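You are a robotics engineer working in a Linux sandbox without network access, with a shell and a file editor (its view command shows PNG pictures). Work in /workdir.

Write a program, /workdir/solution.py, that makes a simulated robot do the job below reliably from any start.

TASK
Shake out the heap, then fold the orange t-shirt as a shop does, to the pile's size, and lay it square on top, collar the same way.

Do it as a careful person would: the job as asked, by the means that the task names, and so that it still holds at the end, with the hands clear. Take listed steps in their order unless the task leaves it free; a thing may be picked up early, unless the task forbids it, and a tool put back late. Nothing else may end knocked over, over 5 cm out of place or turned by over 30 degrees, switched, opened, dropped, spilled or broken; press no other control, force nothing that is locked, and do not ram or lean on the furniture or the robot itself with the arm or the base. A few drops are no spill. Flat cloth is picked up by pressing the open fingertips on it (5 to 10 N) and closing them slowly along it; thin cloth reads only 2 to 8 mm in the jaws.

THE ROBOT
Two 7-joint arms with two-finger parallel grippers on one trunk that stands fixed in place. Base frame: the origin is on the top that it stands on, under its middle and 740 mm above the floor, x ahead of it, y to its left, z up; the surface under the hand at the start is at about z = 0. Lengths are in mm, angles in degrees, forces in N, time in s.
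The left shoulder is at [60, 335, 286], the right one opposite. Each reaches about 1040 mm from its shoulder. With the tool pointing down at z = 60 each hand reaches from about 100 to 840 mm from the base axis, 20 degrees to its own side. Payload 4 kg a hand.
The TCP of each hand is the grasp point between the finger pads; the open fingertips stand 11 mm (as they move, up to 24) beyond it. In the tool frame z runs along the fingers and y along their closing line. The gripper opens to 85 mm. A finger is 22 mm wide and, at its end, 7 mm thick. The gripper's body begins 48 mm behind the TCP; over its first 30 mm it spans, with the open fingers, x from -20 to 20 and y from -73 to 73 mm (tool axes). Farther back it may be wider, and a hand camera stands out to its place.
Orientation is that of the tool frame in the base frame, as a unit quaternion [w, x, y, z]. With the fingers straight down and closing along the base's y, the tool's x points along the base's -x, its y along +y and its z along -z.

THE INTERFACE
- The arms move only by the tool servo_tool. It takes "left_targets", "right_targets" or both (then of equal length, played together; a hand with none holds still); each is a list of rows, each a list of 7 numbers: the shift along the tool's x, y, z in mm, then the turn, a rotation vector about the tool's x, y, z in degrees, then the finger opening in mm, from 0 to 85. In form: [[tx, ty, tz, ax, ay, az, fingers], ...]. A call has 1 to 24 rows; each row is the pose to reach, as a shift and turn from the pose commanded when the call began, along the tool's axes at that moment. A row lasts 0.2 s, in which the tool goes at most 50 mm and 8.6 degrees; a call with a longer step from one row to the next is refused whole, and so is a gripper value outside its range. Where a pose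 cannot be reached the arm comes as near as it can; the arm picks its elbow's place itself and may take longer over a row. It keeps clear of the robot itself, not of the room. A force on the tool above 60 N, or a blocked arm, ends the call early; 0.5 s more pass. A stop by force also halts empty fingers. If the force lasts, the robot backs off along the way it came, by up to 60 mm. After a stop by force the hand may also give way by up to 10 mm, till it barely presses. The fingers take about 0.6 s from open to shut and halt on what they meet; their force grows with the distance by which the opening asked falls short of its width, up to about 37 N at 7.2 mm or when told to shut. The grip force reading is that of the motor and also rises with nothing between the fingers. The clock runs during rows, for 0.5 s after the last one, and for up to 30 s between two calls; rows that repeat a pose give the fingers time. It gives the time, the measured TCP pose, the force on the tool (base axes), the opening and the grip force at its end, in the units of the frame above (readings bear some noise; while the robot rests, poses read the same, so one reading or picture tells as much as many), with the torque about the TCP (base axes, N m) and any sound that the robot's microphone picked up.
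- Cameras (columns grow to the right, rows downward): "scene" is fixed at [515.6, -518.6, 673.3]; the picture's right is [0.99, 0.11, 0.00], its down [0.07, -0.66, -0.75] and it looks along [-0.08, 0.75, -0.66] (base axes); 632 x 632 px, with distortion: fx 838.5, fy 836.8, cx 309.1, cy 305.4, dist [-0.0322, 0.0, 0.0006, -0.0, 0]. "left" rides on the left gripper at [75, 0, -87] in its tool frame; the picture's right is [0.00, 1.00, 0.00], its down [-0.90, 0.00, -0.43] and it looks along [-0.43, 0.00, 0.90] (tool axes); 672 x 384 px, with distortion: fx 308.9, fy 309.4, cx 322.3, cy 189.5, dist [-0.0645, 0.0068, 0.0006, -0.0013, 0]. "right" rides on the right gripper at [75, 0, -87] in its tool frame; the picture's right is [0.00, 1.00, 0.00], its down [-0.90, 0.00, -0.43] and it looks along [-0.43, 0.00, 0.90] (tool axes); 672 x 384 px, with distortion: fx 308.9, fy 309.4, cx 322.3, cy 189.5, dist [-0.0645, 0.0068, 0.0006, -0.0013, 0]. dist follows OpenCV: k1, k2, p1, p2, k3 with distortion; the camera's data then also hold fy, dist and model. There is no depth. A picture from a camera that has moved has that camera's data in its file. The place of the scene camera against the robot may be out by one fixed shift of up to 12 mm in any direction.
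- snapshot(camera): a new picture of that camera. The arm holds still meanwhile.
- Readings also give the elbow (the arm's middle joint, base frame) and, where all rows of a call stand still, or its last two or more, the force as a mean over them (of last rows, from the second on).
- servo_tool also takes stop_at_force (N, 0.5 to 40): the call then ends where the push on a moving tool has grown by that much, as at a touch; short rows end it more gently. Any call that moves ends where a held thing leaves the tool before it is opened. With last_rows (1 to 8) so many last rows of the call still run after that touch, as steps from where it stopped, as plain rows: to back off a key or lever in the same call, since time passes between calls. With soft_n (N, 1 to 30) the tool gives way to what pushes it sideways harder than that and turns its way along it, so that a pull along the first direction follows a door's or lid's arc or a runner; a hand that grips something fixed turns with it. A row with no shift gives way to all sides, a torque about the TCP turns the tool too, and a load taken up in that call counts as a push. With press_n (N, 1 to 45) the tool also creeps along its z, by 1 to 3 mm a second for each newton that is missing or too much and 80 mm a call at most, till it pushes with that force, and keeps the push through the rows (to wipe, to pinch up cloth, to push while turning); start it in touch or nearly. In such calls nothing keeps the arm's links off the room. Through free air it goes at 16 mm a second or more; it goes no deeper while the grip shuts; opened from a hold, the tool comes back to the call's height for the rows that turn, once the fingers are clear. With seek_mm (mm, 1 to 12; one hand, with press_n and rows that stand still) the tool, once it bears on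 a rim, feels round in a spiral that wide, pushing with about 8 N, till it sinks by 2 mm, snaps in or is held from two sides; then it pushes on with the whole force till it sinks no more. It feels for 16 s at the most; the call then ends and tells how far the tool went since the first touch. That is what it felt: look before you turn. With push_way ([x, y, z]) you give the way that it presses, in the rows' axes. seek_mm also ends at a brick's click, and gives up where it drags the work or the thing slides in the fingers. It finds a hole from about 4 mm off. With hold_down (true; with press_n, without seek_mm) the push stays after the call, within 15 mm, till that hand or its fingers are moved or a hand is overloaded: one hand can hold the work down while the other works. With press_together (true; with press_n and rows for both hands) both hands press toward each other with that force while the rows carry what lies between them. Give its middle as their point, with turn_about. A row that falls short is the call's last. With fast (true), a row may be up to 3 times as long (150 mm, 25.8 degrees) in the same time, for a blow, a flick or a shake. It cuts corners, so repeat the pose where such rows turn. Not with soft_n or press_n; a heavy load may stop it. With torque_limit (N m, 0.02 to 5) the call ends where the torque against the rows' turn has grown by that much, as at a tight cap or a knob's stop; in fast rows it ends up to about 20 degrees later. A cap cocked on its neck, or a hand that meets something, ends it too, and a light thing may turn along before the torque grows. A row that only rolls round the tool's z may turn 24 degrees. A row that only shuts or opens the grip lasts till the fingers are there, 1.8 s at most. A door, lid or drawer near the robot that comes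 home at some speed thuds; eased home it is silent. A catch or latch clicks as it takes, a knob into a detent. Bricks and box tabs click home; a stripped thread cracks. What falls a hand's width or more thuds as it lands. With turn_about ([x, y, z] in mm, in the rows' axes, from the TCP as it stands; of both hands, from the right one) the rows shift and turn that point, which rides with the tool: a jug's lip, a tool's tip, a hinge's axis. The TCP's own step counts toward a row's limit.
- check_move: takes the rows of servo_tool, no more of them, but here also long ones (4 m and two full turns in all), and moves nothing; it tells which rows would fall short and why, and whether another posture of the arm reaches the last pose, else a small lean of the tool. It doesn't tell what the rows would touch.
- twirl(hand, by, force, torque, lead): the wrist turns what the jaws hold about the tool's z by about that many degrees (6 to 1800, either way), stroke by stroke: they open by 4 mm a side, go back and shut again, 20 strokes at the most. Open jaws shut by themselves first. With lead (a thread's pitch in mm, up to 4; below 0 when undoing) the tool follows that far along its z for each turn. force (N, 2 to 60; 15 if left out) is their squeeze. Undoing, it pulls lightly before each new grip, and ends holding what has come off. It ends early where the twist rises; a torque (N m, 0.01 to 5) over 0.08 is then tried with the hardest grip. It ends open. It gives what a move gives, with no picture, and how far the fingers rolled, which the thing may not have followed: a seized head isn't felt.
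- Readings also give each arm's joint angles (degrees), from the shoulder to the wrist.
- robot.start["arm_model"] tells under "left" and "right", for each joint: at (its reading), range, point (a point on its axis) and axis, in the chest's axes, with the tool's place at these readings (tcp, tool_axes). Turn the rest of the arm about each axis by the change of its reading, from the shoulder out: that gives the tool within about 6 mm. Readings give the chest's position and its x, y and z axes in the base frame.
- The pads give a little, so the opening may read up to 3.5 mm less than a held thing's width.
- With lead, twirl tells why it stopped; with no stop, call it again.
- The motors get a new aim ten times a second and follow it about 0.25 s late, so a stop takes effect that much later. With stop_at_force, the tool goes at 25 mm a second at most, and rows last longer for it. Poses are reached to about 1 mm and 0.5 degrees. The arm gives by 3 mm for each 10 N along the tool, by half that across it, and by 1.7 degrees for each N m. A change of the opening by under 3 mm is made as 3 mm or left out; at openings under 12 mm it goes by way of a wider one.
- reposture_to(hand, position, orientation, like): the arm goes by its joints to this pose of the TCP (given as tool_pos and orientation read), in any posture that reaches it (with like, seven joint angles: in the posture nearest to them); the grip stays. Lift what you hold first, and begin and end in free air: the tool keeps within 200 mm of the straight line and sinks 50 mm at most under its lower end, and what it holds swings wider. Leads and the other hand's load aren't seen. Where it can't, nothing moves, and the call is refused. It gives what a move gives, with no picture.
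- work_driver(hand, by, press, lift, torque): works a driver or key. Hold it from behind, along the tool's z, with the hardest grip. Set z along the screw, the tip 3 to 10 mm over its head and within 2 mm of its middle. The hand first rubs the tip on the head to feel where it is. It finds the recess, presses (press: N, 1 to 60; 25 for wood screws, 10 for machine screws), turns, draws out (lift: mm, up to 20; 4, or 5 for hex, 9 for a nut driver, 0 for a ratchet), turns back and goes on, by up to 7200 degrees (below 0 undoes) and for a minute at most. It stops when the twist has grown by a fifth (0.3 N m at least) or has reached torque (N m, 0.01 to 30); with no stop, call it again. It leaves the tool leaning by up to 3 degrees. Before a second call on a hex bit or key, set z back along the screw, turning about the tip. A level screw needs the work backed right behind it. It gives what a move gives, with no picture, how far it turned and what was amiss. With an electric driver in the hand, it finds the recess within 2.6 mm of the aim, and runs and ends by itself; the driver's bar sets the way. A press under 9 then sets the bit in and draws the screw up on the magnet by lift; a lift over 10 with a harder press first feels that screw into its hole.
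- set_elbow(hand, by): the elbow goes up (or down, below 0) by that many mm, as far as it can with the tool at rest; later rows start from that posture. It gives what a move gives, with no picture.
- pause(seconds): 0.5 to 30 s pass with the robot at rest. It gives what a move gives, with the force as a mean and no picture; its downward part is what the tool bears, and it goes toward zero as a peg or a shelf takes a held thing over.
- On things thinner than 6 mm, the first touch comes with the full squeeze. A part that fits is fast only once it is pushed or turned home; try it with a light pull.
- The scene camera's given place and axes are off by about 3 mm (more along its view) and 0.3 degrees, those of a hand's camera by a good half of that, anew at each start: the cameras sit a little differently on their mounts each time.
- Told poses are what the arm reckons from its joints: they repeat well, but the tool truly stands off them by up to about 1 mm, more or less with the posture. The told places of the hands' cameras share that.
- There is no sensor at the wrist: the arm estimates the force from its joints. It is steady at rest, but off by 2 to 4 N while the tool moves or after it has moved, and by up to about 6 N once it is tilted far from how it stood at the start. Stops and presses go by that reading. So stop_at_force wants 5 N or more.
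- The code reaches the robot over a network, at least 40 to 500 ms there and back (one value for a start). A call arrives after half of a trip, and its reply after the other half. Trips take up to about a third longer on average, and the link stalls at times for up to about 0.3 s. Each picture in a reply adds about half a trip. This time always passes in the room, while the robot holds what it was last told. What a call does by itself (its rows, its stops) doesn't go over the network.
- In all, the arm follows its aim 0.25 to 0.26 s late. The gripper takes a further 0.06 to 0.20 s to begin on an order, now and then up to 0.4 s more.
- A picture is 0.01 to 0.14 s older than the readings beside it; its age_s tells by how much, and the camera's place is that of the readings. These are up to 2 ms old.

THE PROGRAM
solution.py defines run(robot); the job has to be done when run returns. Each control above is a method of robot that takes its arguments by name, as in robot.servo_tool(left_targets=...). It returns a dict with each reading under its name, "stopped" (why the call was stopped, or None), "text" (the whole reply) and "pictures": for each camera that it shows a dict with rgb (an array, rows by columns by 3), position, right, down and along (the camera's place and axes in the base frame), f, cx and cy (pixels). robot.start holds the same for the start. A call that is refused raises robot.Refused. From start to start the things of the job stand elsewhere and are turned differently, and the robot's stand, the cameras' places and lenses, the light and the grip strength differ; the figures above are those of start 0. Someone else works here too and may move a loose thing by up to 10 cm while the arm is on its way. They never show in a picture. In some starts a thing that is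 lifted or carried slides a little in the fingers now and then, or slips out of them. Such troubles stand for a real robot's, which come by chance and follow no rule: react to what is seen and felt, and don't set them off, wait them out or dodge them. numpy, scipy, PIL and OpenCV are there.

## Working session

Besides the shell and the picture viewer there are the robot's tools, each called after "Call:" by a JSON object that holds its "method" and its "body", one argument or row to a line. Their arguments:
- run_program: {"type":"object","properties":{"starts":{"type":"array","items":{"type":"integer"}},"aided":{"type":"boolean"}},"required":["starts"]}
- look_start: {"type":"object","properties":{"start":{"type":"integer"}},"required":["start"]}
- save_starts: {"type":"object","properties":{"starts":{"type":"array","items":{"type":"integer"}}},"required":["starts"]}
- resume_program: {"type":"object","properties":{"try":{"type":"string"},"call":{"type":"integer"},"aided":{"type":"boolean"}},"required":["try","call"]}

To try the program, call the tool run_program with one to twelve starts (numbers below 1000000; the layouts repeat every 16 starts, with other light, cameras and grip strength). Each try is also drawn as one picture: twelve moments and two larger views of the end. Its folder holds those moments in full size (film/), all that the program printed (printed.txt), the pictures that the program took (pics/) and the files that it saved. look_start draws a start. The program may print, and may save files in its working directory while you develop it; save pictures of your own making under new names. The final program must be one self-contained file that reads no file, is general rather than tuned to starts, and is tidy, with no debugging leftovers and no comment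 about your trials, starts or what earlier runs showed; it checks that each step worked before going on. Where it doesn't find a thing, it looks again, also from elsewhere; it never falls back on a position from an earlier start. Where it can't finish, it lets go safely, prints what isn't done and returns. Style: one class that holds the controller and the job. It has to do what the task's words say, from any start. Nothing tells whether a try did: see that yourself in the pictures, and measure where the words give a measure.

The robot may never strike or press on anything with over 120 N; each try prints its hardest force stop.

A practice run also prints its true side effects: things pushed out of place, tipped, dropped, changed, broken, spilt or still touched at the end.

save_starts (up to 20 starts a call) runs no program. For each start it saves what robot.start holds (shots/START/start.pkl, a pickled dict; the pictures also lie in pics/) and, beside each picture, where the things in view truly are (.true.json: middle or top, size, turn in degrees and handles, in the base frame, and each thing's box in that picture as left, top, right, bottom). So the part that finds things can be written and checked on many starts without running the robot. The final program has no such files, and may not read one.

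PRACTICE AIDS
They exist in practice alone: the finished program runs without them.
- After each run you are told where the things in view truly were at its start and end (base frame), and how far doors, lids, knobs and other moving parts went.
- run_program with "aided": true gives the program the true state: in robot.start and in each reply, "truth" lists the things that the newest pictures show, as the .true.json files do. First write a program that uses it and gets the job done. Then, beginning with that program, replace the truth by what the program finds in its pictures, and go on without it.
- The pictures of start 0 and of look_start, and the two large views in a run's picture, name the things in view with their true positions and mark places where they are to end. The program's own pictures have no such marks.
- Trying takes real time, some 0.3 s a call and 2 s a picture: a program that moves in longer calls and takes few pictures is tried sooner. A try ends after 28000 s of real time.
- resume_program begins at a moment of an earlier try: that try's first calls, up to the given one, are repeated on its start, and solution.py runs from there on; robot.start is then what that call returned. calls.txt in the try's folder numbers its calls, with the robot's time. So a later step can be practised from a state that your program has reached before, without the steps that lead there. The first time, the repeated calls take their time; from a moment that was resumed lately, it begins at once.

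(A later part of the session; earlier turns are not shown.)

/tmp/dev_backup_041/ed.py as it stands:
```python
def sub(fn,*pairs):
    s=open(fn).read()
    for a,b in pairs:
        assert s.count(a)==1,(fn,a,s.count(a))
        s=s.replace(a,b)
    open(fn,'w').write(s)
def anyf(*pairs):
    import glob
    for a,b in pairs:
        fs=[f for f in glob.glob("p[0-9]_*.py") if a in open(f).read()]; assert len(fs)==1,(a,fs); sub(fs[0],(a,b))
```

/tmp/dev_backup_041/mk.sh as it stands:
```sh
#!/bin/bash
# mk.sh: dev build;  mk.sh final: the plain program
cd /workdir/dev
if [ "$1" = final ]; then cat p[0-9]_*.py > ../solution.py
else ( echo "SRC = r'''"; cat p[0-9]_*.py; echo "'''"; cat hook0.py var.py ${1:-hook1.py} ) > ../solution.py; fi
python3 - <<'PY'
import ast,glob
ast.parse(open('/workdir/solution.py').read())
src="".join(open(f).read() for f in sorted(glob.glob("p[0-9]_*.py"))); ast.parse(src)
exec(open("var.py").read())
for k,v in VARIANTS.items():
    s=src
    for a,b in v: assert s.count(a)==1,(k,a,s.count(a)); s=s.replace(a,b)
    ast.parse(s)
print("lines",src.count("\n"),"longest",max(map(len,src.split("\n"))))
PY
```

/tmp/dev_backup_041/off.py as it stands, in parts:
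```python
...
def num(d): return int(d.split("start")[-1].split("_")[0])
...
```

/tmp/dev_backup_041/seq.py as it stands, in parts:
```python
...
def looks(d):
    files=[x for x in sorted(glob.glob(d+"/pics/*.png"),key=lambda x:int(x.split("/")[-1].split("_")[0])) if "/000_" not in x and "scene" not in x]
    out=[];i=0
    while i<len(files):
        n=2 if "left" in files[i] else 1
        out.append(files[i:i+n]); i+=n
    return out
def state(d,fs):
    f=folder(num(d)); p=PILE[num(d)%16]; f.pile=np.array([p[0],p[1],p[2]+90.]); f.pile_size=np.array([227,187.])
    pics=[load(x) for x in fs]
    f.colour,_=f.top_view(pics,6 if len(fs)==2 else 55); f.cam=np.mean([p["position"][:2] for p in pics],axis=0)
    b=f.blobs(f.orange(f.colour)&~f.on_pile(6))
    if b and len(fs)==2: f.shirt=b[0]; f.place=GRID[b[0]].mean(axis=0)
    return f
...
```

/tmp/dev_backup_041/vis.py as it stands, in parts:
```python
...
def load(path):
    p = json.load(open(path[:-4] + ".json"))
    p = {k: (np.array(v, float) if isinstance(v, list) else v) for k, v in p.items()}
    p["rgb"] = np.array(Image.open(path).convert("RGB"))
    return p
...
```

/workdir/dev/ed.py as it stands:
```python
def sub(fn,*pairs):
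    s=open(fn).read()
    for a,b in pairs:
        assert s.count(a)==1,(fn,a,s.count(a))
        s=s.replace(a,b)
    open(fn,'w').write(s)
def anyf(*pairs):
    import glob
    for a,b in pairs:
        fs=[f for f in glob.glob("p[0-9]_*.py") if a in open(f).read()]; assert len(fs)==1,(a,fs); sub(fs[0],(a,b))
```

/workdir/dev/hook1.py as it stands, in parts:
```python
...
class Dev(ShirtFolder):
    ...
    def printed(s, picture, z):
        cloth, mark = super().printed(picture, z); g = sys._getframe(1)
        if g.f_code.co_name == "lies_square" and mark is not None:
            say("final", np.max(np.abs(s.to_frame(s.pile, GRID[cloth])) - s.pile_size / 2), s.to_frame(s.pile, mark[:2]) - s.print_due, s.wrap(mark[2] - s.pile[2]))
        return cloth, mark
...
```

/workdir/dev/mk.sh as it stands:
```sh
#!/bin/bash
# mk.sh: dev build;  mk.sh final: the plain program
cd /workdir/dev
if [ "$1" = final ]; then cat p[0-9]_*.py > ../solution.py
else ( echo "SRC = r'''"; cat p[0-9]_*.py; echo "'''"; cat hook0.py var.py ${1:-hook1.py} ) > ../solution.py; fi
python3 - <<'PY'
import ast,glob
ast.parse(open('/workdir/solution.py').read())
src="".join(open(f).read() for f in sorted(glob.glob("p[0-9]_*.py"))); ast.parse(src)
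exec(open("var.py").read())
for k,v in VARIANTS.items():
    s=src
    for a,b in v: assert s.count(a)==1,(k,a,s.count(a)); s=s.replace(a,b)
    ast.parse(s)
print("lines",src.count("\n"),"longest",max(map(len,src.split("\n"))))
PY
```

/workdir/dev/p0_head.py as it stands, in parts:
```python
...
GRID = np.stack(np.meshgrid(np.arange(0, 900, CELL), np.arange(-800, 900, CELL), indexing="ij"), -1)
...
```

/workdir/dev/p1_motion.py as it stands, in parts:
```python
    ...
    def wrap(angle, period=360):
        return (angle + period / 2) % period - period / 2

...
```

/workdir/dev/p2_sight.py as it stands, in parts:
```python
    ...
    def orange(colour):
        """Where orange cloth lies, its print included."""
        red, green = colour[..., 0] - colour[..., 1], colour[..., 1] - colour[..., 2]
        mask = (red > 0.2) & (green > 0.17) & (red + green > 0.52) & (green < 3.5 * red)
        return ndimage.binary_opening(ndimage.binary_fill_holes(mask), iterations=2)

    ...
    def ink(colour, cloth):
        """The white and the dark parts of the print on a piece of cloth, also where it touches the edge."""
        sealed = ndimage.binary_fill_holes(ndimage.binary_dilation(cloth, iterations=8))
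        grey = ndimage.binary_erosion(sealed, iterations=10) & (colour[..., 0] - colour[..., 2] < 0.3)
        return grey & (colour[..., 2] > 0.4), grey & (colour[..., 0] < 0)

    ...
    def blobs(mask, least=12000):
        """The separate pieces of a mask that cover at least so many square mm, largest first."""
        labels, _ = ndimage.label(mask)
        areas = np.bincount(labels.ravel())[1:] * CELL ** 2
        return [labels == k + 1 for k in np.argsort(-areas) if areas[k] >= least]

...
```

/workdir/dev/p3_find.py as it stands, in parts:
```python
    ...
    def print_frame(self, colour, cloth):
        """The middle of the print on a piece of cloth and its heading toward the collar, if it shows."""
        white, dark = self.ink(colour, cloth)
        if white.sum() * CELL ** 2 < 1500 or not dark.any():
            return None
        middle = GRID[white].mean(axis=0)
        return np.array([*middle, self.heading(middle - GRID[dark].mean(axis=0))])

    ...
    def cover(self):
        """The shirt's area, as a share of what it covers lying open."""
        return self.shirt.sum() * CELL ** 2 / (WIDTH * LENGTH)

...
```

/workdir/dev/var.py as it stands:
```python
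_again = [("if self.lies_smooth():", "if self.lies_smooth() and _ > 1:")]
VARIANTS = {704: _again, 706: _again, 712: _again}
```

View /tmp/v.png

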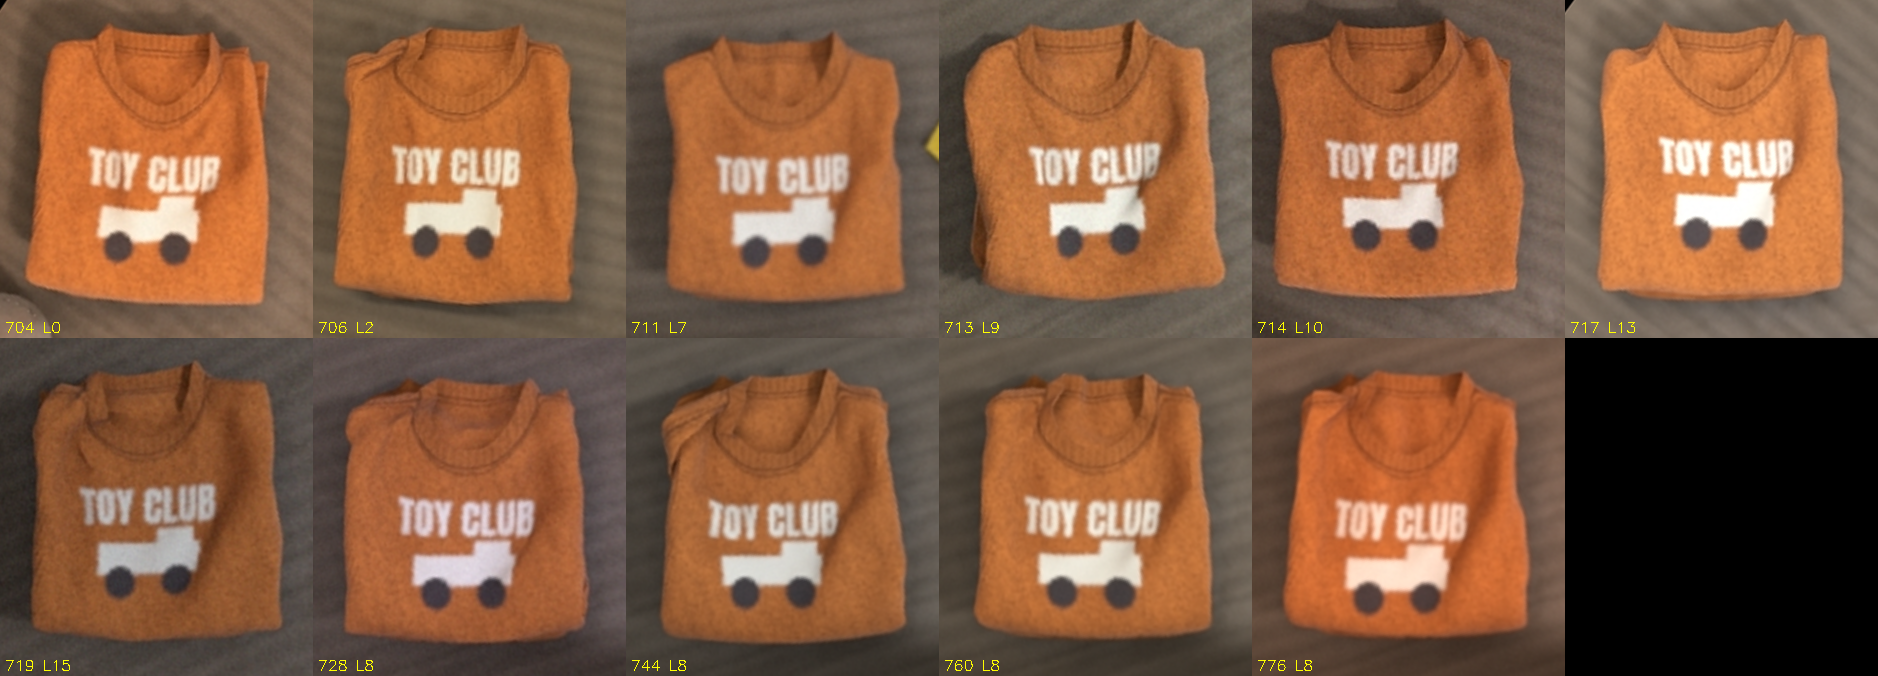

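```bash
cd /workdir/dev; cat > t_ink.py <<'E'
from seq import *
from multiprocessing import Pool
def old(colour, cloth):
    grey = ndimage.binary_erosion(cloth, iterations=2) & (colour[..., 0] - colour[..., 2] < 0.3)
    return grey & (colour[..., 2] > 0.4), grey & (colour[..., 0] < 0)
def get(d):
    out=[];n=0
    for k,fs in enumerate(looks(d)):
        f=state(d,fs)
        for cloth in f.blobs(f.orange(f.colour)):
            n+=1
            f.__dict__.pop("ink",None)
            a=f.ink(f.colour,cloth); ma=f.print_frame(f.colour,cloth)
            f.ink=old; b=old(f.colour,cloth); mb=f.print_frame(f.colour,cloth)
            wa,wb=a[0].sum()*4,b[0].sum()*4
            if (wa>600)!=(wb>600) or (ma is None)!=(mb is None) or (ma is not None and np.abs(f.wrap(ma-mb)).max()>2) or (wb==0 and wa>100):
                out.append(f"{num(d)}:{k} n{len(fs)} at {GRID[cloth].mean(0).round()} white {wb}->{wa} dark {b[1].sum()*4}->{a[1].sum()*4} {None if mb is None else mb.round()} {None if ma is None else ma.round()}")
    return out,n
ds=[d for r in ("033","039","042") for d in sorted(glob.glob(f"/workdir/runs/{r}*"),key=num)]
with Pool(2) as p: R=p.map(get,ds,1)
print("\n".join(sum((r[0] for r in R),[]))); print(sum(r[1] for r in R))
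E
time python3 t_ink.py
```

```text
641:3 n2 at [469. -14.] white 0->572 dark 0->220 None None
641:3 n2 at [ 370. -373.] white 1104->5536 dark 0->368 None [ 331. -395.   35.]
642:3 n2 at [ 367. -321.] white 0->1096 dark 0->0 None None
643:3 n2 at [482. -14.] white 0->700 dark 0->284 None None
644:4 n2 at [ 323. -410.] white 0->1080 dark 0->0 None None
644:5 n2 at [ 322. -409.] white 0->1072 dark 0->0 None None
644:6 n2 at [ 322. -410.] white 0->1060 dark 0->0 None None
644:7 n2 at [ 323. -410.] white 0->1060 dark 0->0 None None
645:2 n2 at [ 468. -427.] white 0->1136 dark 0->0 None None
647:3 n2 at [481. 185.] white 0->648 dark 0->340 None None
647:4 n2 at [ 335. -172.] white 0->1112 dark 0->0 None None
648:3 n2 at [ 325. -156.] white 0->1156 dark 0->0 None None
648:5 n2 at [ 326. -156.] white 0->1144 dark 0->0 None None
648:6 n2 at [ 323. -156.] white 1104->5604 dark 0->364 None [ 281. -163.  -46.]
648:7 n2 at [ 326. -157.] white 0->1156 dark 0->0 None None
649:3 n2 at [496. 184.] white 0->604 dark 0->292 None None
650:3 n2 at [456. 138.] white 0->1788 dark 0->732 None [571. 150. -34.]
652:3 n2 at [475. -66.] white 0->576 dark 0->264 None None
652:8 n2 at [ 374. -469.] white 0->1084 dark 0->0 None None
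652:10 n2 at [ 377. -469.] white 0->1068 dark 0->0 None None
653:12 n2 at [592.  64.] white 864->1680 dark 0->368 None [561.  -8. -95.]
653:31 n2 at [402. 122.] white 4348->4348 dark 636->716 [306. 124. 172.] [306. 124. 163.]
653:32 n2 at [465. 106.] white 4244->4244 dark 416->420 [ 434.   29. -116.] [ 434.   29. -119.]
654:2 n2 at [ 394. -373.] white 0->1048 dark 0->0 None None
654:3 n2 at [479. -10.] white 0->1756 dark 0->336 None [591.  -5. -32.]
654:7 n2 at [ 393. -378.] white 0->992 dark 0->0 None None
654:9 n2 at [ 393. -377.] white 0->996 dark 0->0 None None
655:7 n2 at [ 400. -377.] white 0->968 dark 0->0 None None
655:9 n2 at [ 402. -377.] white 0->824 dark 0->12 None None
657:3 n2 at [ 377. -371.] white 0->5720 dark 0->264 None [ 337. -392.   41.]
658:3 n2 at [478.  29.] white 0->620 dark 0->272 None None
658:3 n2 at [ 368. -324.] white 0->1080 dark 0->0 None None
664:3 n2 at [418. 215.] white 0->1744 dark 0->704 None [500. 215. -38.]
664:3 n2 at [ 324. -149.] white 0->5480 dark 0->296 None [ 283. -156.  -51.]
664:4 n2 at [ 324. -150.] white 0->5420 dark 0->316 None [ 283. -156.  -51.]
664:5 n2 at [ 325. -150.] white 0->5444 dark 0->296 None [ 283. -155.  -50.]
664:6 n2 at [ 324. -150.] white 0->5520 dark 0->308 None [ 283. -156.  -49.]
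664:7 n2 at [ 325. -149.] white 0->1508 dark 0->292 None [ 302. -122.   -9.]
664:8 n2 at [ 326. -150.] white 0->1068 dark 0->0 None None
664:9 n2 at [ 324. -149.] white 0->5500 dark 0->304 None [ 283. -155.  -51.]
666:2 n2 at [ 350. -195.] white 0->1120 dark 0->0 None None
666:3 n2 at [454. 148.] white 0->528 dark 0->376 None None
666:13 n2 at [322. 162.] white 3120->3120 dark 404->420 [258. 149. 158.] [258. 149. 155.]
666:14 n2 at [ 343. -202.] white 0->1120 dark 0->0 None None
666:15 n2 at [ 344. -202.] white 0->1108 dark 0->0 None None
666:17 n2 at [ 344. -201.] white 0->1120 dark 0->0 None None
666:19 n2 at [326. 148.] white 0->668 dark 0->108 None None
666:20 n2 at [516. 134.] white 0->576 dark 0->104 None None
666:20 n2 at [ 343. -202.] white 0->1144 dark 0->0 None None
666:21 n2 at [516. 134.] white 0->532 dark 0->120 None None
666:22 n2 at [ 344. -202.] white 0->1116 dark 0->0 None None
666:25 n2 at [ 344. -202.] white 0->1104 dark 0->0 None None
666:30 n2 at [ 345. -201.] white 0->1100 dark 0->0 None None
680:5 n2 at [ 328. -155.] white 0->5504 dark 0->368 None [ 287. -160.  -42.]
680:8 n2 at [ 343. -152.] white 0->1148 dark 0->0 None None
680:10 n2 at [ 341. -151.] white 0->1152 dark 0->0 None None
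696:3 n2 at [438. 217.] white 4656->4656 dark 576->644 [515. 219.   3.] [515. 219.  20.]
696:3 n2 at [ 326. -153.] white 0->5604 dark 0->312 None [ 284. -159.  -50.]
696:4 n2 at [ 325. -153.] white 0->5520 dark 0->424 None [ 283. -159.  -38.]
696:5 n2 at [ 325. -153.] white 0->5516 dark 0->320 None [ 284. -159.  -50.]
696:6 n2 at [ 325. -153.] white 0->5472 dark 0->344 None [ 283. -158.  -46.]
696:7 n2 at [ 326. -154.] white 0->5592 dark 0->320 None [ 283. -159.  -49.]
696:8 n2 at [ 325. -154.] white 0->5600 dark 0->432 None [ 284. -160.  -38.]
696:9 n2 at [ 344. -154.] white 0->1152 dark 0->0 None None
704:3 n2 at [476.  13.] white 0->620 dark 0->276 None None
706:3 n2 at [487.  23.] white 0->488 dark 0->84 None None
706:6 n2 at [ 366. -319.] white 0->1088 dark 0->0 None None
711:3 n2 at [489. 184.] white 0->572 dark 0->292 None None
711:4 n2 at [ 335. -174.] white 0->1140 dark 0->0 None None
711:6 n2 at [ 335. -174.] white 0->1132 dark 0->0 None None
711:7 n2 at [ 333. -174.] white 0->1140 dark 0->0 None None
712:3 n2 at [445. 239.] white 0->420 dark 0->356 None None
712:3 n2 at [ 325. -155.] white 0->1132 dark 0->0 None None
712:4 n2 at [ 325. -155.] white 0->1584 dark 0->304 None [ 302. -128.   -9.]
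712:5 n2 at [ 325. -155.] white 0->1124 dark 0->0 None None
712:6 n2 at [ 326. -155.] white 0->1144 dark 0->0 None None
712:7 n2 at [ 325. -155.] white 0->1556 dark 0->300 None [ 303. -128.   -9.]
712:8 n2 at [ 327. -155.] white 0->1116 dark 0->0 None None
712:9 n2 at [ 325. -155.] white 0->1116 dark 0->0 None None
712:14 n2 at [434. 166.] white 0->2116 dark 0->268 None [523. 190.  76.]
712:14 n2 at [ 325. -155.] white 0->1564 dark 0->304 None [ 302. -127.   -9.]
712:15 n2 at [ 324. -155.] white 0->5764 dark 0->344 None [ 283. -161.  -45.]
712:16 n2 at [ 327. -155.] white 0->1156 dark 0->0 None None
712:17 n2 at [ 325. -155.] white 0->1164 dark 0->0 None None
712:18 n2 at [ 324. -155.] white 0->5712 dark 0->328 None [ 283. -162.  -48.]
712:19 n2 at [ 325. -155.] white 0->1140 dark 0->0 None None
712:20 n2 at [ 325. -155.] white 0->1124 dark 0->0 None None
712:21 n2 at [ 324. -155.] white 0->1604 dark 0->284 None [ 302. -128.   -9.]
712:22 n2 at [ 325. -155.] white 0->1120 dark 0->0 None None
712:23 n2 at [ 324. -155.] white 0->1508 dark 0->288 None [ 303. -128.  -10.]
712:24 n2 at [ 327. -155.] white 0->1164 dark 0->0 None None
712:25 n2 at [ 330. -152.] white 0->1144 dark 0->0 None None
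712:26 n2 at [ 326. -155.] white 0->1112 dark 0->0 None None
712:27 n2 at [ 325. -155.] white 0->5684 dark 0->332 None [ 283. -161.  -49.]
712:28 n2 at [ 327. -155.] white 0->1120 dark 0->0 None None
712:29 n2 at [ 324. -154.] white 0->1112 dark 0->0 None None
712:30 n2 at [ 325. -155.] white 0->1112 dark 0->0 None None
712:31 n2 at [ 326. -154.] white 0->1140 dark 0->0 None None
712:34 n2 at [ 325. -155.] white 0->1156 dark 0->0 None None
713:3 n2 at [484. 188.] white 0->504 dark 0->264 None None
717:3 n2 at [486. 101.] white 0->668 dark 0->244 None None
719:3 n2 at [472.   6.] white 0->1680 dark 0->616 None [588.  15. -25.]
719:7 n2 at [ 405. -383.] white 0->1156 dark 0->0 None None
719:9 n2 at [ 406. -382.] white 0->1156 dark 0->0 None None
728:3 n2 at [427. 210.] white 0->1808 dark 0->588 None [496. 221. -11.]
728:3 n2 at [ 323. -156.] white 0->1132 dark 0->0 None None
728:4 n2 at [ 323. -156.] white 0->1100 dark 0->0 None None
728:5 n2 at [ 323. -155.] white 0->1096 dark 0->0 None None
728:6 n2 at [ 324. -156.] white 0->1092 dark 0->0 None None
728:7 n2 at [ 323. -155.] white 0->1124 dark 0->0 None None
728:8 n2 at [ 332. -152.] white 0->1148 dark 0->0 None None
728:10 n2 at [ 330. -153.] white 0->1168 dark 0->0 None None
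744:3 n2 at [444. 233.] white 0->340 dark 0->380 None None
744:3 n2 at [ 325. -156.] white 0->1164 dark 0->0 None None
744:4 n2 at [ 324. -157.] white 0->5520 dark 0->332 None [ 282. -163.  -52.]
744:5 n2 at [ 326. -157.] white 0->1108 dark 0->0 None None
744:6 n2 at [ 325. -158.] white 0->5588 dark 0->328 None [ 282. -163.  -50.]
744:7 n2 at [ 325. -158.] white 0->5620 dark 0->344 None [ 282. -164.  -48.]
744:8 n2 at [ 339. -157.] white 0->1164 dark 0->0 None None
760:3 n2 at [ 323. -155.] white 0->1164 dark 0->0 None None
760:4 n2 at [ 324. -155.] white 0->1108 dark 0->8 None None
760:5 n2 at [ 325. -155.] white 0->1124 dark 0->0 None None
760:6 n2 at [ 326. -155.] white 0->1128 dark 0->0 None None
760:7 n2 at [ 326. -156.] white 0->1116 dark 0->0 None None
760:10 n2 at [ 338. -151.] white 0->320 dark 0->0 None None
776:3 n2 at [ 326. -159.] white 0->1144 dark 0->0 None None
776:4 n2 at [ 326. -159.] white 0->1112 dark 0->0 None None
776:5 n2 at [ 326. -159.] white 0->5600 dark 0->308 None [ 283. -165.  -49.]
776:6 n2 at [ 326. -159.] white 0->5676 dark 0->328 None [ 283. -165.  -47.]
914
real	2m18.471s
user	4m14.876s
sys	0m14.103s
```

```bash
cd /workdir/dev; python3 - <<'E'
from ed import anyf
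anyf(('''        sealed = ndimage.binary_fill_holes(ndimage.binary_dilation(cloth, iterations=8))
        grey = ndimage.binary_erosion(sealed, iterations=10) & (colour[..., 0] - colour[..., 2] < 0.3)
        return grey & (colour[..., 2] > 0.4), grey & (colour[..., 0] < 0)
''','''        sealed = ndimage.binary_fill_holes(ndimage.binary_dilation(cloth, iterations=18))
        grey = ndimage.binary_erosion(sealed, iterations=20) & (colour[..., 0] - colour[..., 2] < 0.3)
        white = grey & (colour[..., 2] > 0.4)
        return white, grey & (colour[..., 0] < 0) & ndimage.binary_dilation(white, iterations=22)
'''))
E
cat > t_ink.py <<'E'
from seq import *
from multiprocessing import Pool
def old(colour, cloth):
    grey = ndimage.binary_erosion(cloth, iterations=2) & (colour[..., 0] - colour[..., 2] < 0.3)
    return grey & (colour[..., 2] > 0.4), grey & (colour[..., 0] < 0)
def get(d):
    out=[];n=0
    for k,fs in enumerate(looks(d)):
        f=state(d,fs); n+=1
        if len(fs)==1 or k==0:
            f.shirt[:]=False; pic=load(fs[-1]); z=0 if k==0 else 40
            ma=f.printed(pic,z)[1]; f.ink=old; mb=f.printed(pic,z)[1]
            if ma is None or mb is None or np.abs(f.wrap(ma-mb)).max()>1: out.append(f"PILE {num(d)}:{k} {mb} {ma}")
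            continue
        cloth=f.shirt
        a=f.ink(f.colour,cloth); ma=f.print_frame(f.colour,cloth)
        f.ink=old; b=old(f.colour,cloth); mb=f.print_frame(f.colour,cloth)
        wa,wb=a[0].sum()*4,b[0].sum()*4
        if k>3 and ((wa>600)!=(wb>600) or (ma is None)!=(mb is None) or (ma is not None and np.abs(f.wrap(ma-mb)).max()>2) or (wb==0 and wa>50)):
            out.append(f"{num(d)}:{k} c{f.cover():.2f} white {wb}->{wa} dark {b[1].sum()*4}->{a[1].sum()*4} {None if mb is None else mb.round()} {None if ma is None else ma.round()}")
    return out,n
ds=[d for r in ("033","039","042") for d in sorted(glob.glob(f"/workdir/runs/{r}*"),key=num)]
with Pool(2) as p: R=p.map(get,ds,1)
print("\n".join(sum((r[0] for r in R),[]))); print(sum(r[1] for r in R))
E
time python3 t_ink.py
```

```text
653:4 c0.71 white 0->180 dark 0->232 None None
653:12 c0.38 white 864->2056 dark 0->388 None [ 555.   -8. -101.]
653:13 c0.38 white 752->1776 dark 0->312 None [ 551.   -6. -109.]
653:14 c0.55 white 0->1720 dark 0->300 None [590.  28. -96.]
666:13 c0.40 white 3120->3120 dark 404->604 [258. 149. 158.] [258. 149. 107.]
666:14 c0.56 white 0->608 dark 0->8 None None
666:15 c0.52 white 0->156 dark 0->0 None None
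666:16 c0.52 white 0->128 dark 0->0 None None
666:19 c0.39 white 0->908 dark 0->108 None None
666:20 c0.43 white 0->2204 dark 0->420 None [507. -11. -66.]
666:21 c0.43 white 0->2100 dark 0->488 None [504.  -9. -67.]
712:12 c0.25 white 852->3656 dark 0->372 None [429. 216.  17.]
712:14 c0.40 white 0->2116 dark 0->268 None [523. 190.  76.]
518
real	2m25.061s
user	4m23.165s
sys	0m17.530s
```

```bash
cd /workdir/dev; python3 - <<'E'
from ed import anyf
anyf(("abs(self.wrap(mark[2] - self.pile[2])) > 25:","abs(self.wrap(mark[2] - self.pile[2])) > 35:"))
E
echo "VARIANTS = {}" > var.py; bash mk.sh final; cp ../solution.py old/final043.py; diff old/final039.py old/final043.py; python3 -m pyflakes ../solution.py 2>&1 | head
```

```text
lines 860 longest 115
8d7
< from itertools import permutations
162c161
<         A lean that lifts one finger above the other counts uneven times as much.
---
>         A lean that lifts one finger above the other counts uneven times as much; a very wide one, far more.
168,170c167,169
<                 change = (LEANS - pose[LEAN_X:GAP]) @ self.axes(pose[YAW]).T
<                 cost = np.hypot(change[:, 0], uneven * change[:, 1]) + 50 * self.strain(i, poses, LEANS)
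<                 pose[LEAN_X:GAP] = LEANS[np.argmin(cost)]
---
>                 across, along = self.axes(pose[YAW]) @ (LEANS - pose[LEAN_X:GAP]).T
>                 cost = np.hypot(across, uneven * along) + 20 * np.maximum(np.abs(across) - 40, 0)
>                 pose[LEAN_X:GAP] = LEANS[np.argmin(cost + 50 * self.strain(i, poses, LEANS))]
286,288c285,289
<         """The white and the dark parts of the print on a piece of cloth."""
<         grey = ndimage.binary_erosion(cloth, iterations=2) & (colour[..., 0] - colour[..., 2] < 0.3)
<         return grey & (colour[..., 2] > 0.4), grey & (colour[..., 0] < 0)
---
>         """The white and the dark parts of the print on a piece of cloth, also where it touches the edge."""
>         sealed = ndimage.binary_fill_holes(ndimage.binary_dilation(cloth, iterations=18))
>         grey = ndimage.binary_erosion(sealed, iterations=20) & (colour[..., 0] - colour[..., 2] < 0.3)
>         white = grey & (colour[..., 2] > 0.4)
>         return white, grey & (colour[..., 0] < 0) & ndimage.binary_dilation(white, iterations=22)
444,450d444
<     def corners(self):
<         """The points at which the outline turns sharply outward."""
<         outlines, _ = cv2.findContours(self.shirt.astype(np.uint8), cv2.RETR_EXTERNAL, cv2.CHAIN_APPROX_NONE)
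<         columns, rows = max(outlines, key=len)[:, 0].T
<         cover = cv2.GaussianBlur(self.shirt.astype(np.float32), (0, 0), 16 / CELL)[rows, columns]
<         return GRID[rows, columns][(cover < 0.43) & (cover == ndimage.minimum_filter1d(cover, 31, mode="wrap"))]
< 
452,465c446,462
<         """The frame, heading outward, and half the span of a square-cornered end as wide as the body."""
<         best, hem = 0.89, (None, 0)
<         for left, right in permutations(self.corners(), 2):
<             half = np.linalg.norm(left - right) / 2
<             if not 0.85 < 2 * half / WIDTH < 1.07:
<                 continue
<             frame = np.array([*(left + right) / 2, self.wrap(self.heading(left - right) - 90)])
<             fits = []
<             for beyond in (-18, 18):
<                 rim = [np.linspace([beyond, -half + 20], [beyond, half - 20], 20)]
<                 rim += [np.linspace([-20, t], [-140, t], 10) for t in SIDE * (WIDTH / 2 - 4 + 2 * beyond)]
<                 fits.append(self.sample(self.shirt, self.to_table(frame, np.concatenate(rim))) == (beyond < 0))
<             if np.mean(fits) > best:
<                 best, hem = np.mean(fits), (frame, half)
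---
>         """The frame, heading outward, and half the span of an end that fills a rectangle as wide as the body.
> 
>         An end that faces along the lane is preferred, as the shirt is laid that way.
>         """
>         points, area = GRID[self.shirt], 130 * WIDTH
>         best, hem = 0.95, (None, 0)
>         for heading in range(-180, 180, 3):
>             axes = self.axes(heading)
>             end = points[np.argsort(points @ axes[0])[-int(area / CELL ** 2):]]
>             s, t = axes @ (end - end.mean(axis=0)).T
>             width = np.clip(np.sqrt(12) * t.std(), 0.88 * WIDTH, 1.02 * WIDTH)
>             inside = (np.abs(s) < area / width / 2) & (np.abs(t) < width / 2)
>             score = inside.sum() * CELL ** 2 / area + 0.02 * axes[0, X] ** 2
>             if score > best:
>                 left, right = (end[np.argmax(s + side * t)] for side in SIDE)
>                 frame = np.array([*(left + right) / 2, self.wrap(self.heading(left - right) - 90)])
>                 best, hem = score, (frame, np.linalg.norm(left - right) / 2)
696c693
<         self.pinch(edges, -outward, depth, 9 + 2 * tried, 4, 1.4)
---
>         self.pinch(edges, -outward, depth, 9 + 2 * tried, least=1.4)
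745,753c742,747
<     def shake_out(self):
<         """Spread the shirt till it lies open."""
<         self.find_shirt()
<         for _ in range(SPREADS):
<             self.attempt(self.spread)
<             self.find_shirt()
<             if self.lies_open():
<                 return
<         raise RuntimeError("it did not come to lie open")
---
>     def lies_smooth(self):
>         """Whether the shirt lies open with nothing tucked under, not even a corner of its collar."""
>         if not self.lies_open() or self.cover() < 0.94:
>             return False
>         behind, _ = self.collar_corners(self.body(200)[0])
>         return np.ptp(behind) < 16
764a759,770
>     def shake_out(self):
>         """Spread the shirt till it lies open and smooth."""
>         self.find_shirt()
>         for _ in range(SPREADS):
>             self.attempt(self.spread)
>             self.find_shirt()
>             if self.lies_open():
>                 self.smooth_sleeves()
>                 if self.lies_smooth():
>                     return
>         raise RuntimeError("it did not come to lie open")
> 
773c779
<                 beside = s + 22 * min(tried, self.mishaps)
---
>                 beside = np.clip(s + 22 * min(tried, self.mishaps), *stretch)
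816c822
<         if mark is None or abs(self.wrap(mark[2] - self.pile[2])) > 25:
---
>         if mark is None or abs(self.wrap(mark[2] - self.pile[2])) > 35:
836d841
<                     self.smooth_sleeves()
python3.13: No module named pyflakes
```

Call:
{"method": "run_program", "body": {
  "starts": [800,801,802,803,804,805,806,808,810,811,812,814]
}}

```text
start 800: the program ran to its end; ended at 192 s after 85 calls; force stops 0; side effects: none; picture: runs/043_start800/film.png
truly, at the start (base frame, mm): orange t-shirt middle [576.0, -36.0, 32.0], its own corners (two of the hem, then the upper outer ends) [[497.0, -29.0, 1.0], [570.0, -32.0, 1.0], [611.0, -141.0, 1.0], [532.0, 48.0, 1.0]], the middle of its top edge [656.0, -70.0, 5.0], 21% lying open; yellow plug middle [436.0, 276.0, 6.0], turned -179.0 degrees; yellow plug middle [394.0, 276.0, 6.0], turned -1.0 degrees; blue plug middle [361.0, 276.0, 6.0], turned -179.0 degrees; blue plug middle [319.0, 276.0, 6.0], turned -1.0 degrees; black plug middle [286.0, 276.0, 6.0], turned -179.0 degrees; yellow lead middle [415.0, 358.0, 3.0]; black plug middle [244.0, 276.0, 6.0], turned -1.0 degrees; blue lead middle [340.0, 358.0, 3.0]; folded orange t-shirt middle [269.0, -360.0, 31.0], turned -57.0 degrees; red plug middle [211.0, 276.0, 6.0], turned -179.0 degrees; black lead middle [265.0, 358.0, 3.0]; folded orange t-shirt middle [274.0, -355.0, 10.0], turned -60.0 degrees; red plug middle [169.0, 276.0, 6.0], turned -1.0 degrees; red lead middle [190.0, 358.0, 3.0]
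truly, at the end (base frame, mm): orange t-shirt middle [257.0, -361.0, 56.0], its own corners (two of the hem, then the upper outer ends) [[323.0, -287.0, 45.0], [356.0, -346.0, 53.0], [244.0, -359.0, 47.0], [291.0, -387.0, 55.0]], the middle of its top edge [363.0, -300.0, 43.0], 27% lying open

start 801: the program ran to its end; ended at 214 s after 95 calls; force stops 0; side effects: none; picture: runs/043_start801/film.png
truly, at the start (base frame, mm): orange t-shirt middle [531.0, -15.0, 32.0], its own corners (two of the hem, then the upper outer ends) [[452.0, -10.0, 1.0], [525.0, -11.0, 1.0], [568.0, -120.0, 1.0], [486.0, 68.0, 1.0]], the middle of its top edge [612.0, -48.0, 5.0], 21% lying open; yellow plug middle [436.0, 276.0, 6.0], turned -179.0 degrees; yellow plug middle [394.0, 276.0, 6.0], turned -1.0 degrees; blue plug middle [361.0, 276.0, 6.0], turned -179.0 degrees; blue plug middle [319.0, 276.0, 6.0], turned -1.0 degrees; black plug middle [286.0, 276.0, 6.0], turned -179.0 degrees; yellow lead middle [415.0, 358.0, 3.0]; black plug middle [244.0, 276.0, 6.0], turned -1.0 degrees; blue lead middle [340.0, 358.0, 3.0]; red plug middle [211.0, 276.0, 6.0], turned -179.0 degrees; folded orange t-shirt middle [360.0, -370.0, 31.0], turned -71.0 degrees; black lead middle [265.0, 358.0, 3.0]; folded orange t-shirt middle [369.0, -360.0, 10.0], turned -73.0 degrees; red plug middle [169.0, 276.0, 6.0], turned -1.0 degrees; red lead middle [190.0, 358.0, 3.0]
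truly, at the end (base frame, mm): orange t-shirt middle [354.0, -368.0, 55.0], its own corners (two of the hem, then the upper outer ends) [[431.0, -311.0, 46.0], [451.0, -369.0, 50.0], [343.0, -348.0, 47.0], [401.0, -380.0, 56.0]], the middle of its top edge [467.0, -331.0, 43.0], 27% lying open

start 802: the program ran to its end; ended at 194 s after 90 calls; force stops 0; side effects: none; picture: runs/043_start802/film.png
truly, at the start (base frame, mm): orange t-shirt middle [597.0, 95.0, 32.0], its own corners (two of the hem, then the upper outer ends) [[520.0, 117.0, 1.0], [592.0, 100.0, 1.0], [611.0, -15.0, 1.0], [570.0, 186.0, 1.0]], the middle of its top edge [669.0, 46.0, 5.0], 21% lying open; yellow plug middle [486.0, 326.0, 6.0], turned -179.0 degrees; yellow plug middle [444.0, 326.0, 6.0], turned -1.0 degrees; blue plug middle [411.0, 326.0, 6.0], turned -179.0 degrees; blue plug middle [369.0, 326.0, 6.0], turned -1.0 degrees; yellow lead middle [465.0, 408.0, 3.0]; black plug middle [336.0, 326.0, 6.0], turned -179.0 degrees; folded orange t-shirt middle [346.0, -325.0, 31.0], turned -81.0 degrees; blue lead middle [390.0, 408.0, 3.0]; folded orange t-shirt middle [357.0, -314.0, 10.0], turned -84.0 degrees; black lead middle [315.0, 408.0, 3.0]; red plug middle [219.0, 326.0, 6.0], turned -1.0 degrees
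truly, at the end (base frame, mm): orange t-shirt middle [344.0, -324.0, 56.0], its own corners (two of the hem, then the upper outer ends) [[426.0, -295.0, 49.0], [433.0, -340.0, 48.0], [336.0, -306.0, 49.0], [393.0, -351.0, 59.0]], the middle of its top edge [458.0, -312.0, 43.0], 26% lying open; folded orange t-shirt middle [346.0, -325.0, 31.0], turned -81.0 degrees

start 803: the program ran to its end; ended at 203 s after 95 calls; force stops 0; side effects: none; picture: runs/043_start803/film.png
truly, at the start (base frame, mm): orange t-shirt middle [562.0, -39.0, 32.0], its own corners (two of the hem, then the upper outer ends) [[483.0, -28.0, 1.0], [556.0, -35.0, 1.0], [590.0, -146.0, 1.0], [523.0, 47.0, 1.0]], the middle of its top edge [640.0, -78.0, 5.0], 21% lying open; yellow plug middle [436.0, 276.0, 6.0], turned -179.0 degrees; yellow plug middle [394.0, 276.0, 6.0], turned -1.0 degrees; blue plug middle [361.0, 276.0, 6.0], turned -179.0 degrees; blue plug middle [319.0, 276.0, 6.0], turned -1.0 degrees; folded orange t-shirt middle [427.0, -438.0, 31.0], turned -86.0 degrees; black plug middle [286.0, 276.0, 6.0], turned -179.0 degrees; folded orange t-shirt middle [439.0, -431.0, 10.0], turned -88.0 degrees; yellow lead middle [415.0, 358.0, 3.0]; black plug middle [244.0, 276.0, 6.0], turned -1.0 degrees; blue lead middle [340.0, 358.0, 3.0]; red plug middle [211.0, 276.0, 6.0], turned -179.0 degrees; black lead middle [265.0, 358.0, 3.0]; red plug middle [169.0, 276.0, 6.0], turned -1.0 degrees
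truly, at the end (base frame, mm): orange t-shirt middle [423.0, -435.0, 55.0], its own corners (two of the hem, then the upper outer ends) [[511.0, -407.0, 50.0], [497.0, -466.0, 47.0], [421.0, -408.0, 47.0], [457.0, -456.0, 53.0]], the middle of its top edge [541.0, -430.0, 42.0], 28% lying open

start 804: the program ran to its end; ended at 191 s after 83 calls; force stops 0; side effects: none; picture: runs/043_start804/film.png
truly, at the start (base frame, mm): orange t-shirt middle [557.0, -21.0, 32.0], its own corners (two of the hem, then the upper outer ends) [[478.0, -21.0, 1.0], [551.0, -17.0, 1.0], [602.0, -122.0, 1.0], [506.0, 59.0, 1.0]], the middle of its top edge [640.0, -48.0, 5.0], 21% lying open; folded orange t-shirt middle [298.0, -408.0, 31.0], turned -95.0 degrees; folded orange t-shirt middle [308.0, -409.0, 10.0], turned -97.0 degrees; yellow plug middle [436.0, 276.0, 6.0], turned -179.0 degrees; yellow plug middle [394.0, 276.0, 6.0], turned -1.0 degrees; blue plug middle [361.0, 276.0, 6.0], turned -179.0 degrees; blue plug middle [319.0, 276.0, 6.0], turned -1.0 degrees; black plug middle [286.0, 276.0, 6.0], turned -179.0 degrees; yellow lead middle [415.0, 358.0, 3.0]; blue lead middle [340.0, 358.0, 3.0]; black lead middle [265.0, 358.0, 3.0]
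truly, at the end (base frame, mm): orange t-shirt middle [292.0, -404.0, 55.0], its own corners (two of the hem, then the upper outer ends) [[392.0, -382.0, 46.0], [376.0, -452.0, 45.0], [290.0, -385.0, 47.0], [315.0, -439.0, 53.0]], the middle of its top edge [415.0, -411.0, 42.0], 28% lying open

start 805: the program ran to its end; ended at 212 s after 94 calls; force stops 0; side effects: none; picture: runs/043_start805/film.png
truly, at the start (base frame, mm): orange t-shirt middle [561.0, 63.0, 32.0], its own corners (two of the hem, then the upper outer ends) [[481.0, 55.0, 1.0], [554.0, 66.0, 1.0], [614.0, -34.0, 1.0], [503.0, 138.0, 1.0]], the middle of its top edge [645.0, 43.0, 5.0], 21% lying open; yellow plug middle [394.0, 276.0, 6.0], turned -1.0 degrees; yellow plug middle [436.0, 276.0, 6.0], turned -179.0 degrees; blue plug middle [361.0, 276.0, 6.0], turned -179.0 degrees; folded orange t-shirt middle [435.0, -417.0, 31.0], turned -105.0 degrees; blue plug middle [319.0, 276.0, 6.0], turned -1.0 degrees; black plug middle [286.0, 276.0, 6.0], turned -179.0 degrees; folded orange t-shirt middle [444.0, -417.0, 10.0], turned -107.0 degrees; yellow lead middle [415.0, 358.0, 3.0]; blue lead middle [340.0, 358.0, 3.0]; black plug middle [244.0, 276.0, 6.0], turned -1.0 degrees; red plug middle [211.0, 276.0, 6.0], turned -179.0 degrees; black lead middle [265.0, 358.0, 3.0]; red plug middle [169.0, 276.0, 6.0], turned -1.0 degrees
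truly, at the end (base frame, mm): orange t-shirt middle [426.0, -413.0, 55.0], its own corners (two of the hem, then the upper outer ends) [[515.0, -408.0, 48.0], [508.0, -461.0, 50.0], [423.0, -388.0, 46.0], [451.0, -429.0, 51.0]], the middle of its top edge [541.0, -451.0, 43.0], 29% lying open; folded orange t-shirt middle [444.0, -417.0, 10.0], turned -107.0 degrees

start 806: the program ran to its end; ended at 200 s after 86 calls; force stops 0; side effects: none; picture: runs/043_start806/film.png
truly, at the start (base frame, mm): orange t-shirt middle [513.0, -63.0, 32.0], its own corners (two of the hem, then the upper outer ends) [[439.0, -92.0, 1.0], [506.0, -62.0, 1.0], [590.0, -142.0, 1.0], [437.0, -7.0, 1.0]], the middle of its top edge [600.0, -59.0, 5.0], 21% lying open; yellow plug middle [436.0, 226.0, 6.0], turned -179.0 degrees; yellow plug middle [394.0, 226.0, 6.0], turned -1.0 degrees; blue plug middle [361.0, 226.0, 6.0], turned -179.0 degrees; blue plug middle [319.0, 226.0, 6.0], turned -1.0 degrees; black plug middle [286.0, 226.0, 6.0], turned -179.0 degrees; yellow lead middle [415.0, 308.0, 3.0]; blue lead middle [340.0, 308.0, 3.0]; black plug middle [244.0, 226.0, 6.0], turned -1.0 degrees; red plug middle [211.0, 226.0, 6.0], turned -179.0 degrees; black lead middle [265.0, 308.0, 3.0]; folded orange t-shirt middle [288.0, -421.0, 31.0], turned -65.0 degrees; folded orange t-shirt middle [295.0, -415.0, 10.0], turned -68.0 degrees; red lead middle [190.0, 308.0, 3.0]
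truly, at the end (base frame, mm): orange t-shirt middle [279.0, -425.0, 55.0], its own corners (two of the hem, then the upper outer ends) [[351.0, -364.0, 48.0], [363.0, -406.0, 49.0], [254.0, -420.0, 47.0], [313.0, -443.0, 55.0]], the middle of its top edge [384.0, -369.0, 43.0], 28% lying open

start 808: the program ran to its end; ended at 256 s after 100 calls; force stops 0; side effects: none; picture: runs/043_start808/film.png
truly, at the start (base frame, mm): orange t-shirt middle [470.0, 251.0, 32.0], its own corners (two of the hem, then the upper outer ends) [[393.0, 229.0, 1.0], [463.0, 253.0, 1.0], [540.0, 165.0, 1.0], [399.0, 314.0, 1.0]], the middle of its top edge [557.0, 247.0, 5.0], 20% lying open; folded orange t-shirt middle [310.0, -152.0, 31.0], turned -110.0 degrees; yellow plug middle [336.0, 476.0, 6.0], turned -179.0 degrees; yellow plug middle [294.0, 476.0, 6.0], turned -1.0 degrees; folded orange t-shirt middle [319.0, -149.0, 10.0], turned -113.0 degrees; blue plug middle [261.0, 476.0, 6.0], turned -179.0 degrees; blue plug middle [219.0, 476.0, 6.0], turned -1.0 degrees; yellow lead middle [315.0, 558.0, 3.0]; black plug middle [186.0, 476.0, 6.0], turned -179.0 degrees; blue lead middle [240.0, 558.0, 3.0]; black plug middle [144.0, 476.0, 6.0], turned -1.0 degrees; black lead middle [165.0, 558.0, 3.0]; red plug middle [111.0, 476.0, 6.0], turned -179.0 degrees
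truly, at the end (base frame, mm): orange t-shirt middle [306.0, -146.0, 57.0], its own corners (two of the hem, then the upper outer ends) [[408.0, -148.0, 47.0], [378.0, -215.0, 49.0], [295.0, -127.0, 47.0], [320.0, -153.0, 48.0]], the middle of its top edge [410.0, -194.0, 45.0], 26% lying open; folded orange t-shirt middle [310.0, -152.0, 31.0], turned -110.0 degrees; folded orange t-shirt middle [319.0, -149.0, 10.0], turned -113.0 degrees

start 810: the program ran to its end; ended at 216 s after 103 calls; force stops 0; side effects: none; picture: runs/043_start810/film.png
truly, at the start (base frame, mm): orange t-shirt middle [466.0, 149.0, 32.0], its own corners (two of the hem, then the upper outer ends) [[389.0, 168.0, 1.0], [461.0, 154.0, 1.0], [485.0, 40.0, 1.0], [436.0, 239.0, 1.0]], the middle of its top edge [540.0, 103.0, 5.0], 21% lying open; yellow plug middle [386.0, 426.0, 6.0], turned -179.0 degrees; yellow plug middle [344.0, 426.0, 6.0], turned -1.0 degrees; yellow lead middle [365.0, 508.0, 3.0]; folded orange t-shirt middle [331.0, -203.0, 31.0], turned -73.0 degrees; folded orange t-shirt middle [341.0, -192.0, 10.0], turned -76.0 degrees
truly, at the end (base frame, mm): orange t-shirt middle [324.0, -203.0, 56.0], its own corners (two of the hem, then the upper outer ends) [[393.0, -162.0, 53.0], [405.0, -217.0, 47.0], [295.0, -192.0, 46.0], [358.0, -199.0, 62.0]], the middle of its top edge [440.0, -168.0, 43.0], 27% lying open; folded orange t-shirt middle [331.0, -203.0, 31.0], turned -73.0 degrees

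start 811: the program ran to its end; ended at 176 s after 83 calls; force stops 0; side effects: none; picture: runs/043_start811/film.png
truly, at the start (base frame, mm): orange t-shirt middle [603.0, -19.0, 32.0], its own corners (two of the hem, then the upper outer ends) [[531.0, -52.0, 1.0], [596.0, -18.0, 1.0], [686.0, -93.0, 1.0], [524.0, 33.0, 1.0]], the middle of its top edge [690.0, -10.0, 5.0], 20% lying open; yellow plug middle [444.0, 226.0, 6.0], turned -1.0 degrees; blue plug middle [411.0, 226.0, 6.0], turned -179.0 degrees; yellow plug middle [486.0, 226.0, 6.0], turned -179.0 degrees; blue plug middle [369.0, 226.0, 6.0], turned -1.0 degrees; black plug middle [336.0, 226.0, 6.0], turned -179.0 degrees; folded orange t-shirt middle [463.0, -404.0, 31.0], turned -95.0 degrees; black plug middle [294.0, 226.0, 6.0], turned -1.0 degrees; yellow lead middle [465.0, 308.0, 3.0]; blue lead middle [390.0, 308.0, 3.0]; folded orange t-shirt middle [473.0, -406.0, 10.0], turned -98.0 degrees; red plug middle [261.0, 226.0, 6.0], turned -179.0 degrees; black lead middle [315.0, 308.0, 3.0]; red plug middle [219.0, 226.0, 6.0], turned -1.0 degrees; red lead middle [240.0, 308.0, 3.0]
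truly, at the end (base frame, mm): orange t-shirt middle [459.0, -402.0, 55.0], its own corners (two of the hem, then the upper outer ends) [[552.0, -383.0, 57.0], [546.0, -441.0, 54.0], [451.0, -367.0, 58.0], [477.0, -435.0, 58.0]], the middle of its top edge [569.0, -428.0, 44.0], 27% lying open; folded orange t-shirt middle [463.0, -404.0, 31.0], turned -95.0 degrees

start 812: the program ran to its end; ended at 175 s after 83 calls; force stops 0; side effects: none; picture: runs/043_start812/film.png
truly, at the start (base frame, mm): orange t-shirt middle [536.0, -18.0, 32.0], its own corners (two of the hem, then the upper outer ends) [[458.0, -32.0, 1.0], [529.0, -16.0, 1.0], [597.0, -111.0, 1.0], [472.0, 52.0, 1.0]], the middle of its top edge [622.0, -31.0, 5.0], 21% lying open; yellow plug middle [436.0, 226.0, 6.0], turned -179.0 degrees; yellow plug middle [394.0, 226.0, 6.0], turned -1.0 degrees; blue plug middle [361.0, 226.0, 6.0], turned -179.0 degrees; blue plug middle [319.0, 226.0, 6.0], turned -1.0 degrees; black plug middle [286.0, 226.0, 6.0], turned -179.0 degrees; yellow lead middle [415.0, 308.0, 3.0]; blue lead middle [340.0, 308.0, 3.0]; black plug middle [244.0, 226.0, 6.0], turned -1.0 degrees; red plug middle [211.0, 226.0, 6.0], turned -179.0 degrees; black lead middle [265.0, 308.0, 3.0]; folded orange t-shirt middle [342.0, -460.0, 31.0], turned -100.0 degrees; red plug middle [169.0, 226.0, 6.0], turned -1.0 degrees; folded orange t-shirt middle [352.0, -463.0, 10.0], turned -103.0 degrees; red lead middle [190.0, 308.0, 3.0]
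truly, at the end (base frame, mm): orange t-shirt middle [334.0, -455.0, 55.0], its own corners (two of the hem, then the upper outer ends) [[430.0, -437.0, 49.0], [411.0, -497.0, 47.0], [316.0, -434.0, 46.0], [357.0, -486.0, 55.0]], the middle of its top edge [450.0, -481.0, 44.0], 27% lying open; folded orange t-shirt middle [342.0, -460.0, 31.0], turned -100.0 degrees

start 814: the program ran to its end; ended at 206 s after 92 calls; force stops 0; side effects: none; picture: runs/043_start814/film.png
truly, at the start (base frame, mm): orange t-shirt middle [513.0, -9.0, 32.0], its own corners (two of the hem, then the upper outer ends) [[434.0, -1.0, 1.0], [507.0, -5.0, 1.0], [546.0, -115.0, 1.0], [471.0, 76.0, 1.0]], the middle of its top edge [593.0, -45.0, 5.0], 21% lying open; yellow plug middle [436.0, 276.0, 6.0], turned -179.0 degrees; yellow plug middle [394.0, 276.0, 6.0], turned -1.0 degrees; blue plug middle [361.0, 276.0, 6.0], turned -179.0 degrees; blue plug middle [319.0, 276.0, 6.0], turned -1.0 degrees; folded orange t-shirt middle [368.0, -376.0, 31.0], turned -105.0 degrees; black plug middle [286.0, 276.0, 6.0], turned -179.0 degrees; folded orange t-shirt middle [378.0, -375.0, 10.0], turned -107.0 degrees; yellow lead middle [415.0, 358.0, 3.0]; black plug middle [244.0, 276.0, 6.0], turned -1.0 degrees; blue lead middle [340.0, 358.0, 3.0]; red plug middle [211.0, 276.0, 6.0], turned -179.0 degrees; black lead middle [265.0, 358.0, 3.0]; red plug middle [169.0, 276.0, 6.0], turned -1.0 degrees; red lead middle [190.0, 358.0, 3.0]
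truly, at the end (base frame, mm): orange t-shirt middle [363.0, -372.0, 55.0], its own corners (two of the hem, then the upper outer ends) [[458.0, -371.0, 45.0], [433.0, -433.0, 45.0], [342.0, -345.0, 47.0], [381.0, -392.0, 50.0]], the middle of its top edge [478.0, -419.0, 42.0], 28% lying open; folded orange t-shirt middle [368.0, -376.0, 31.0], turned -105.0 degrees
```

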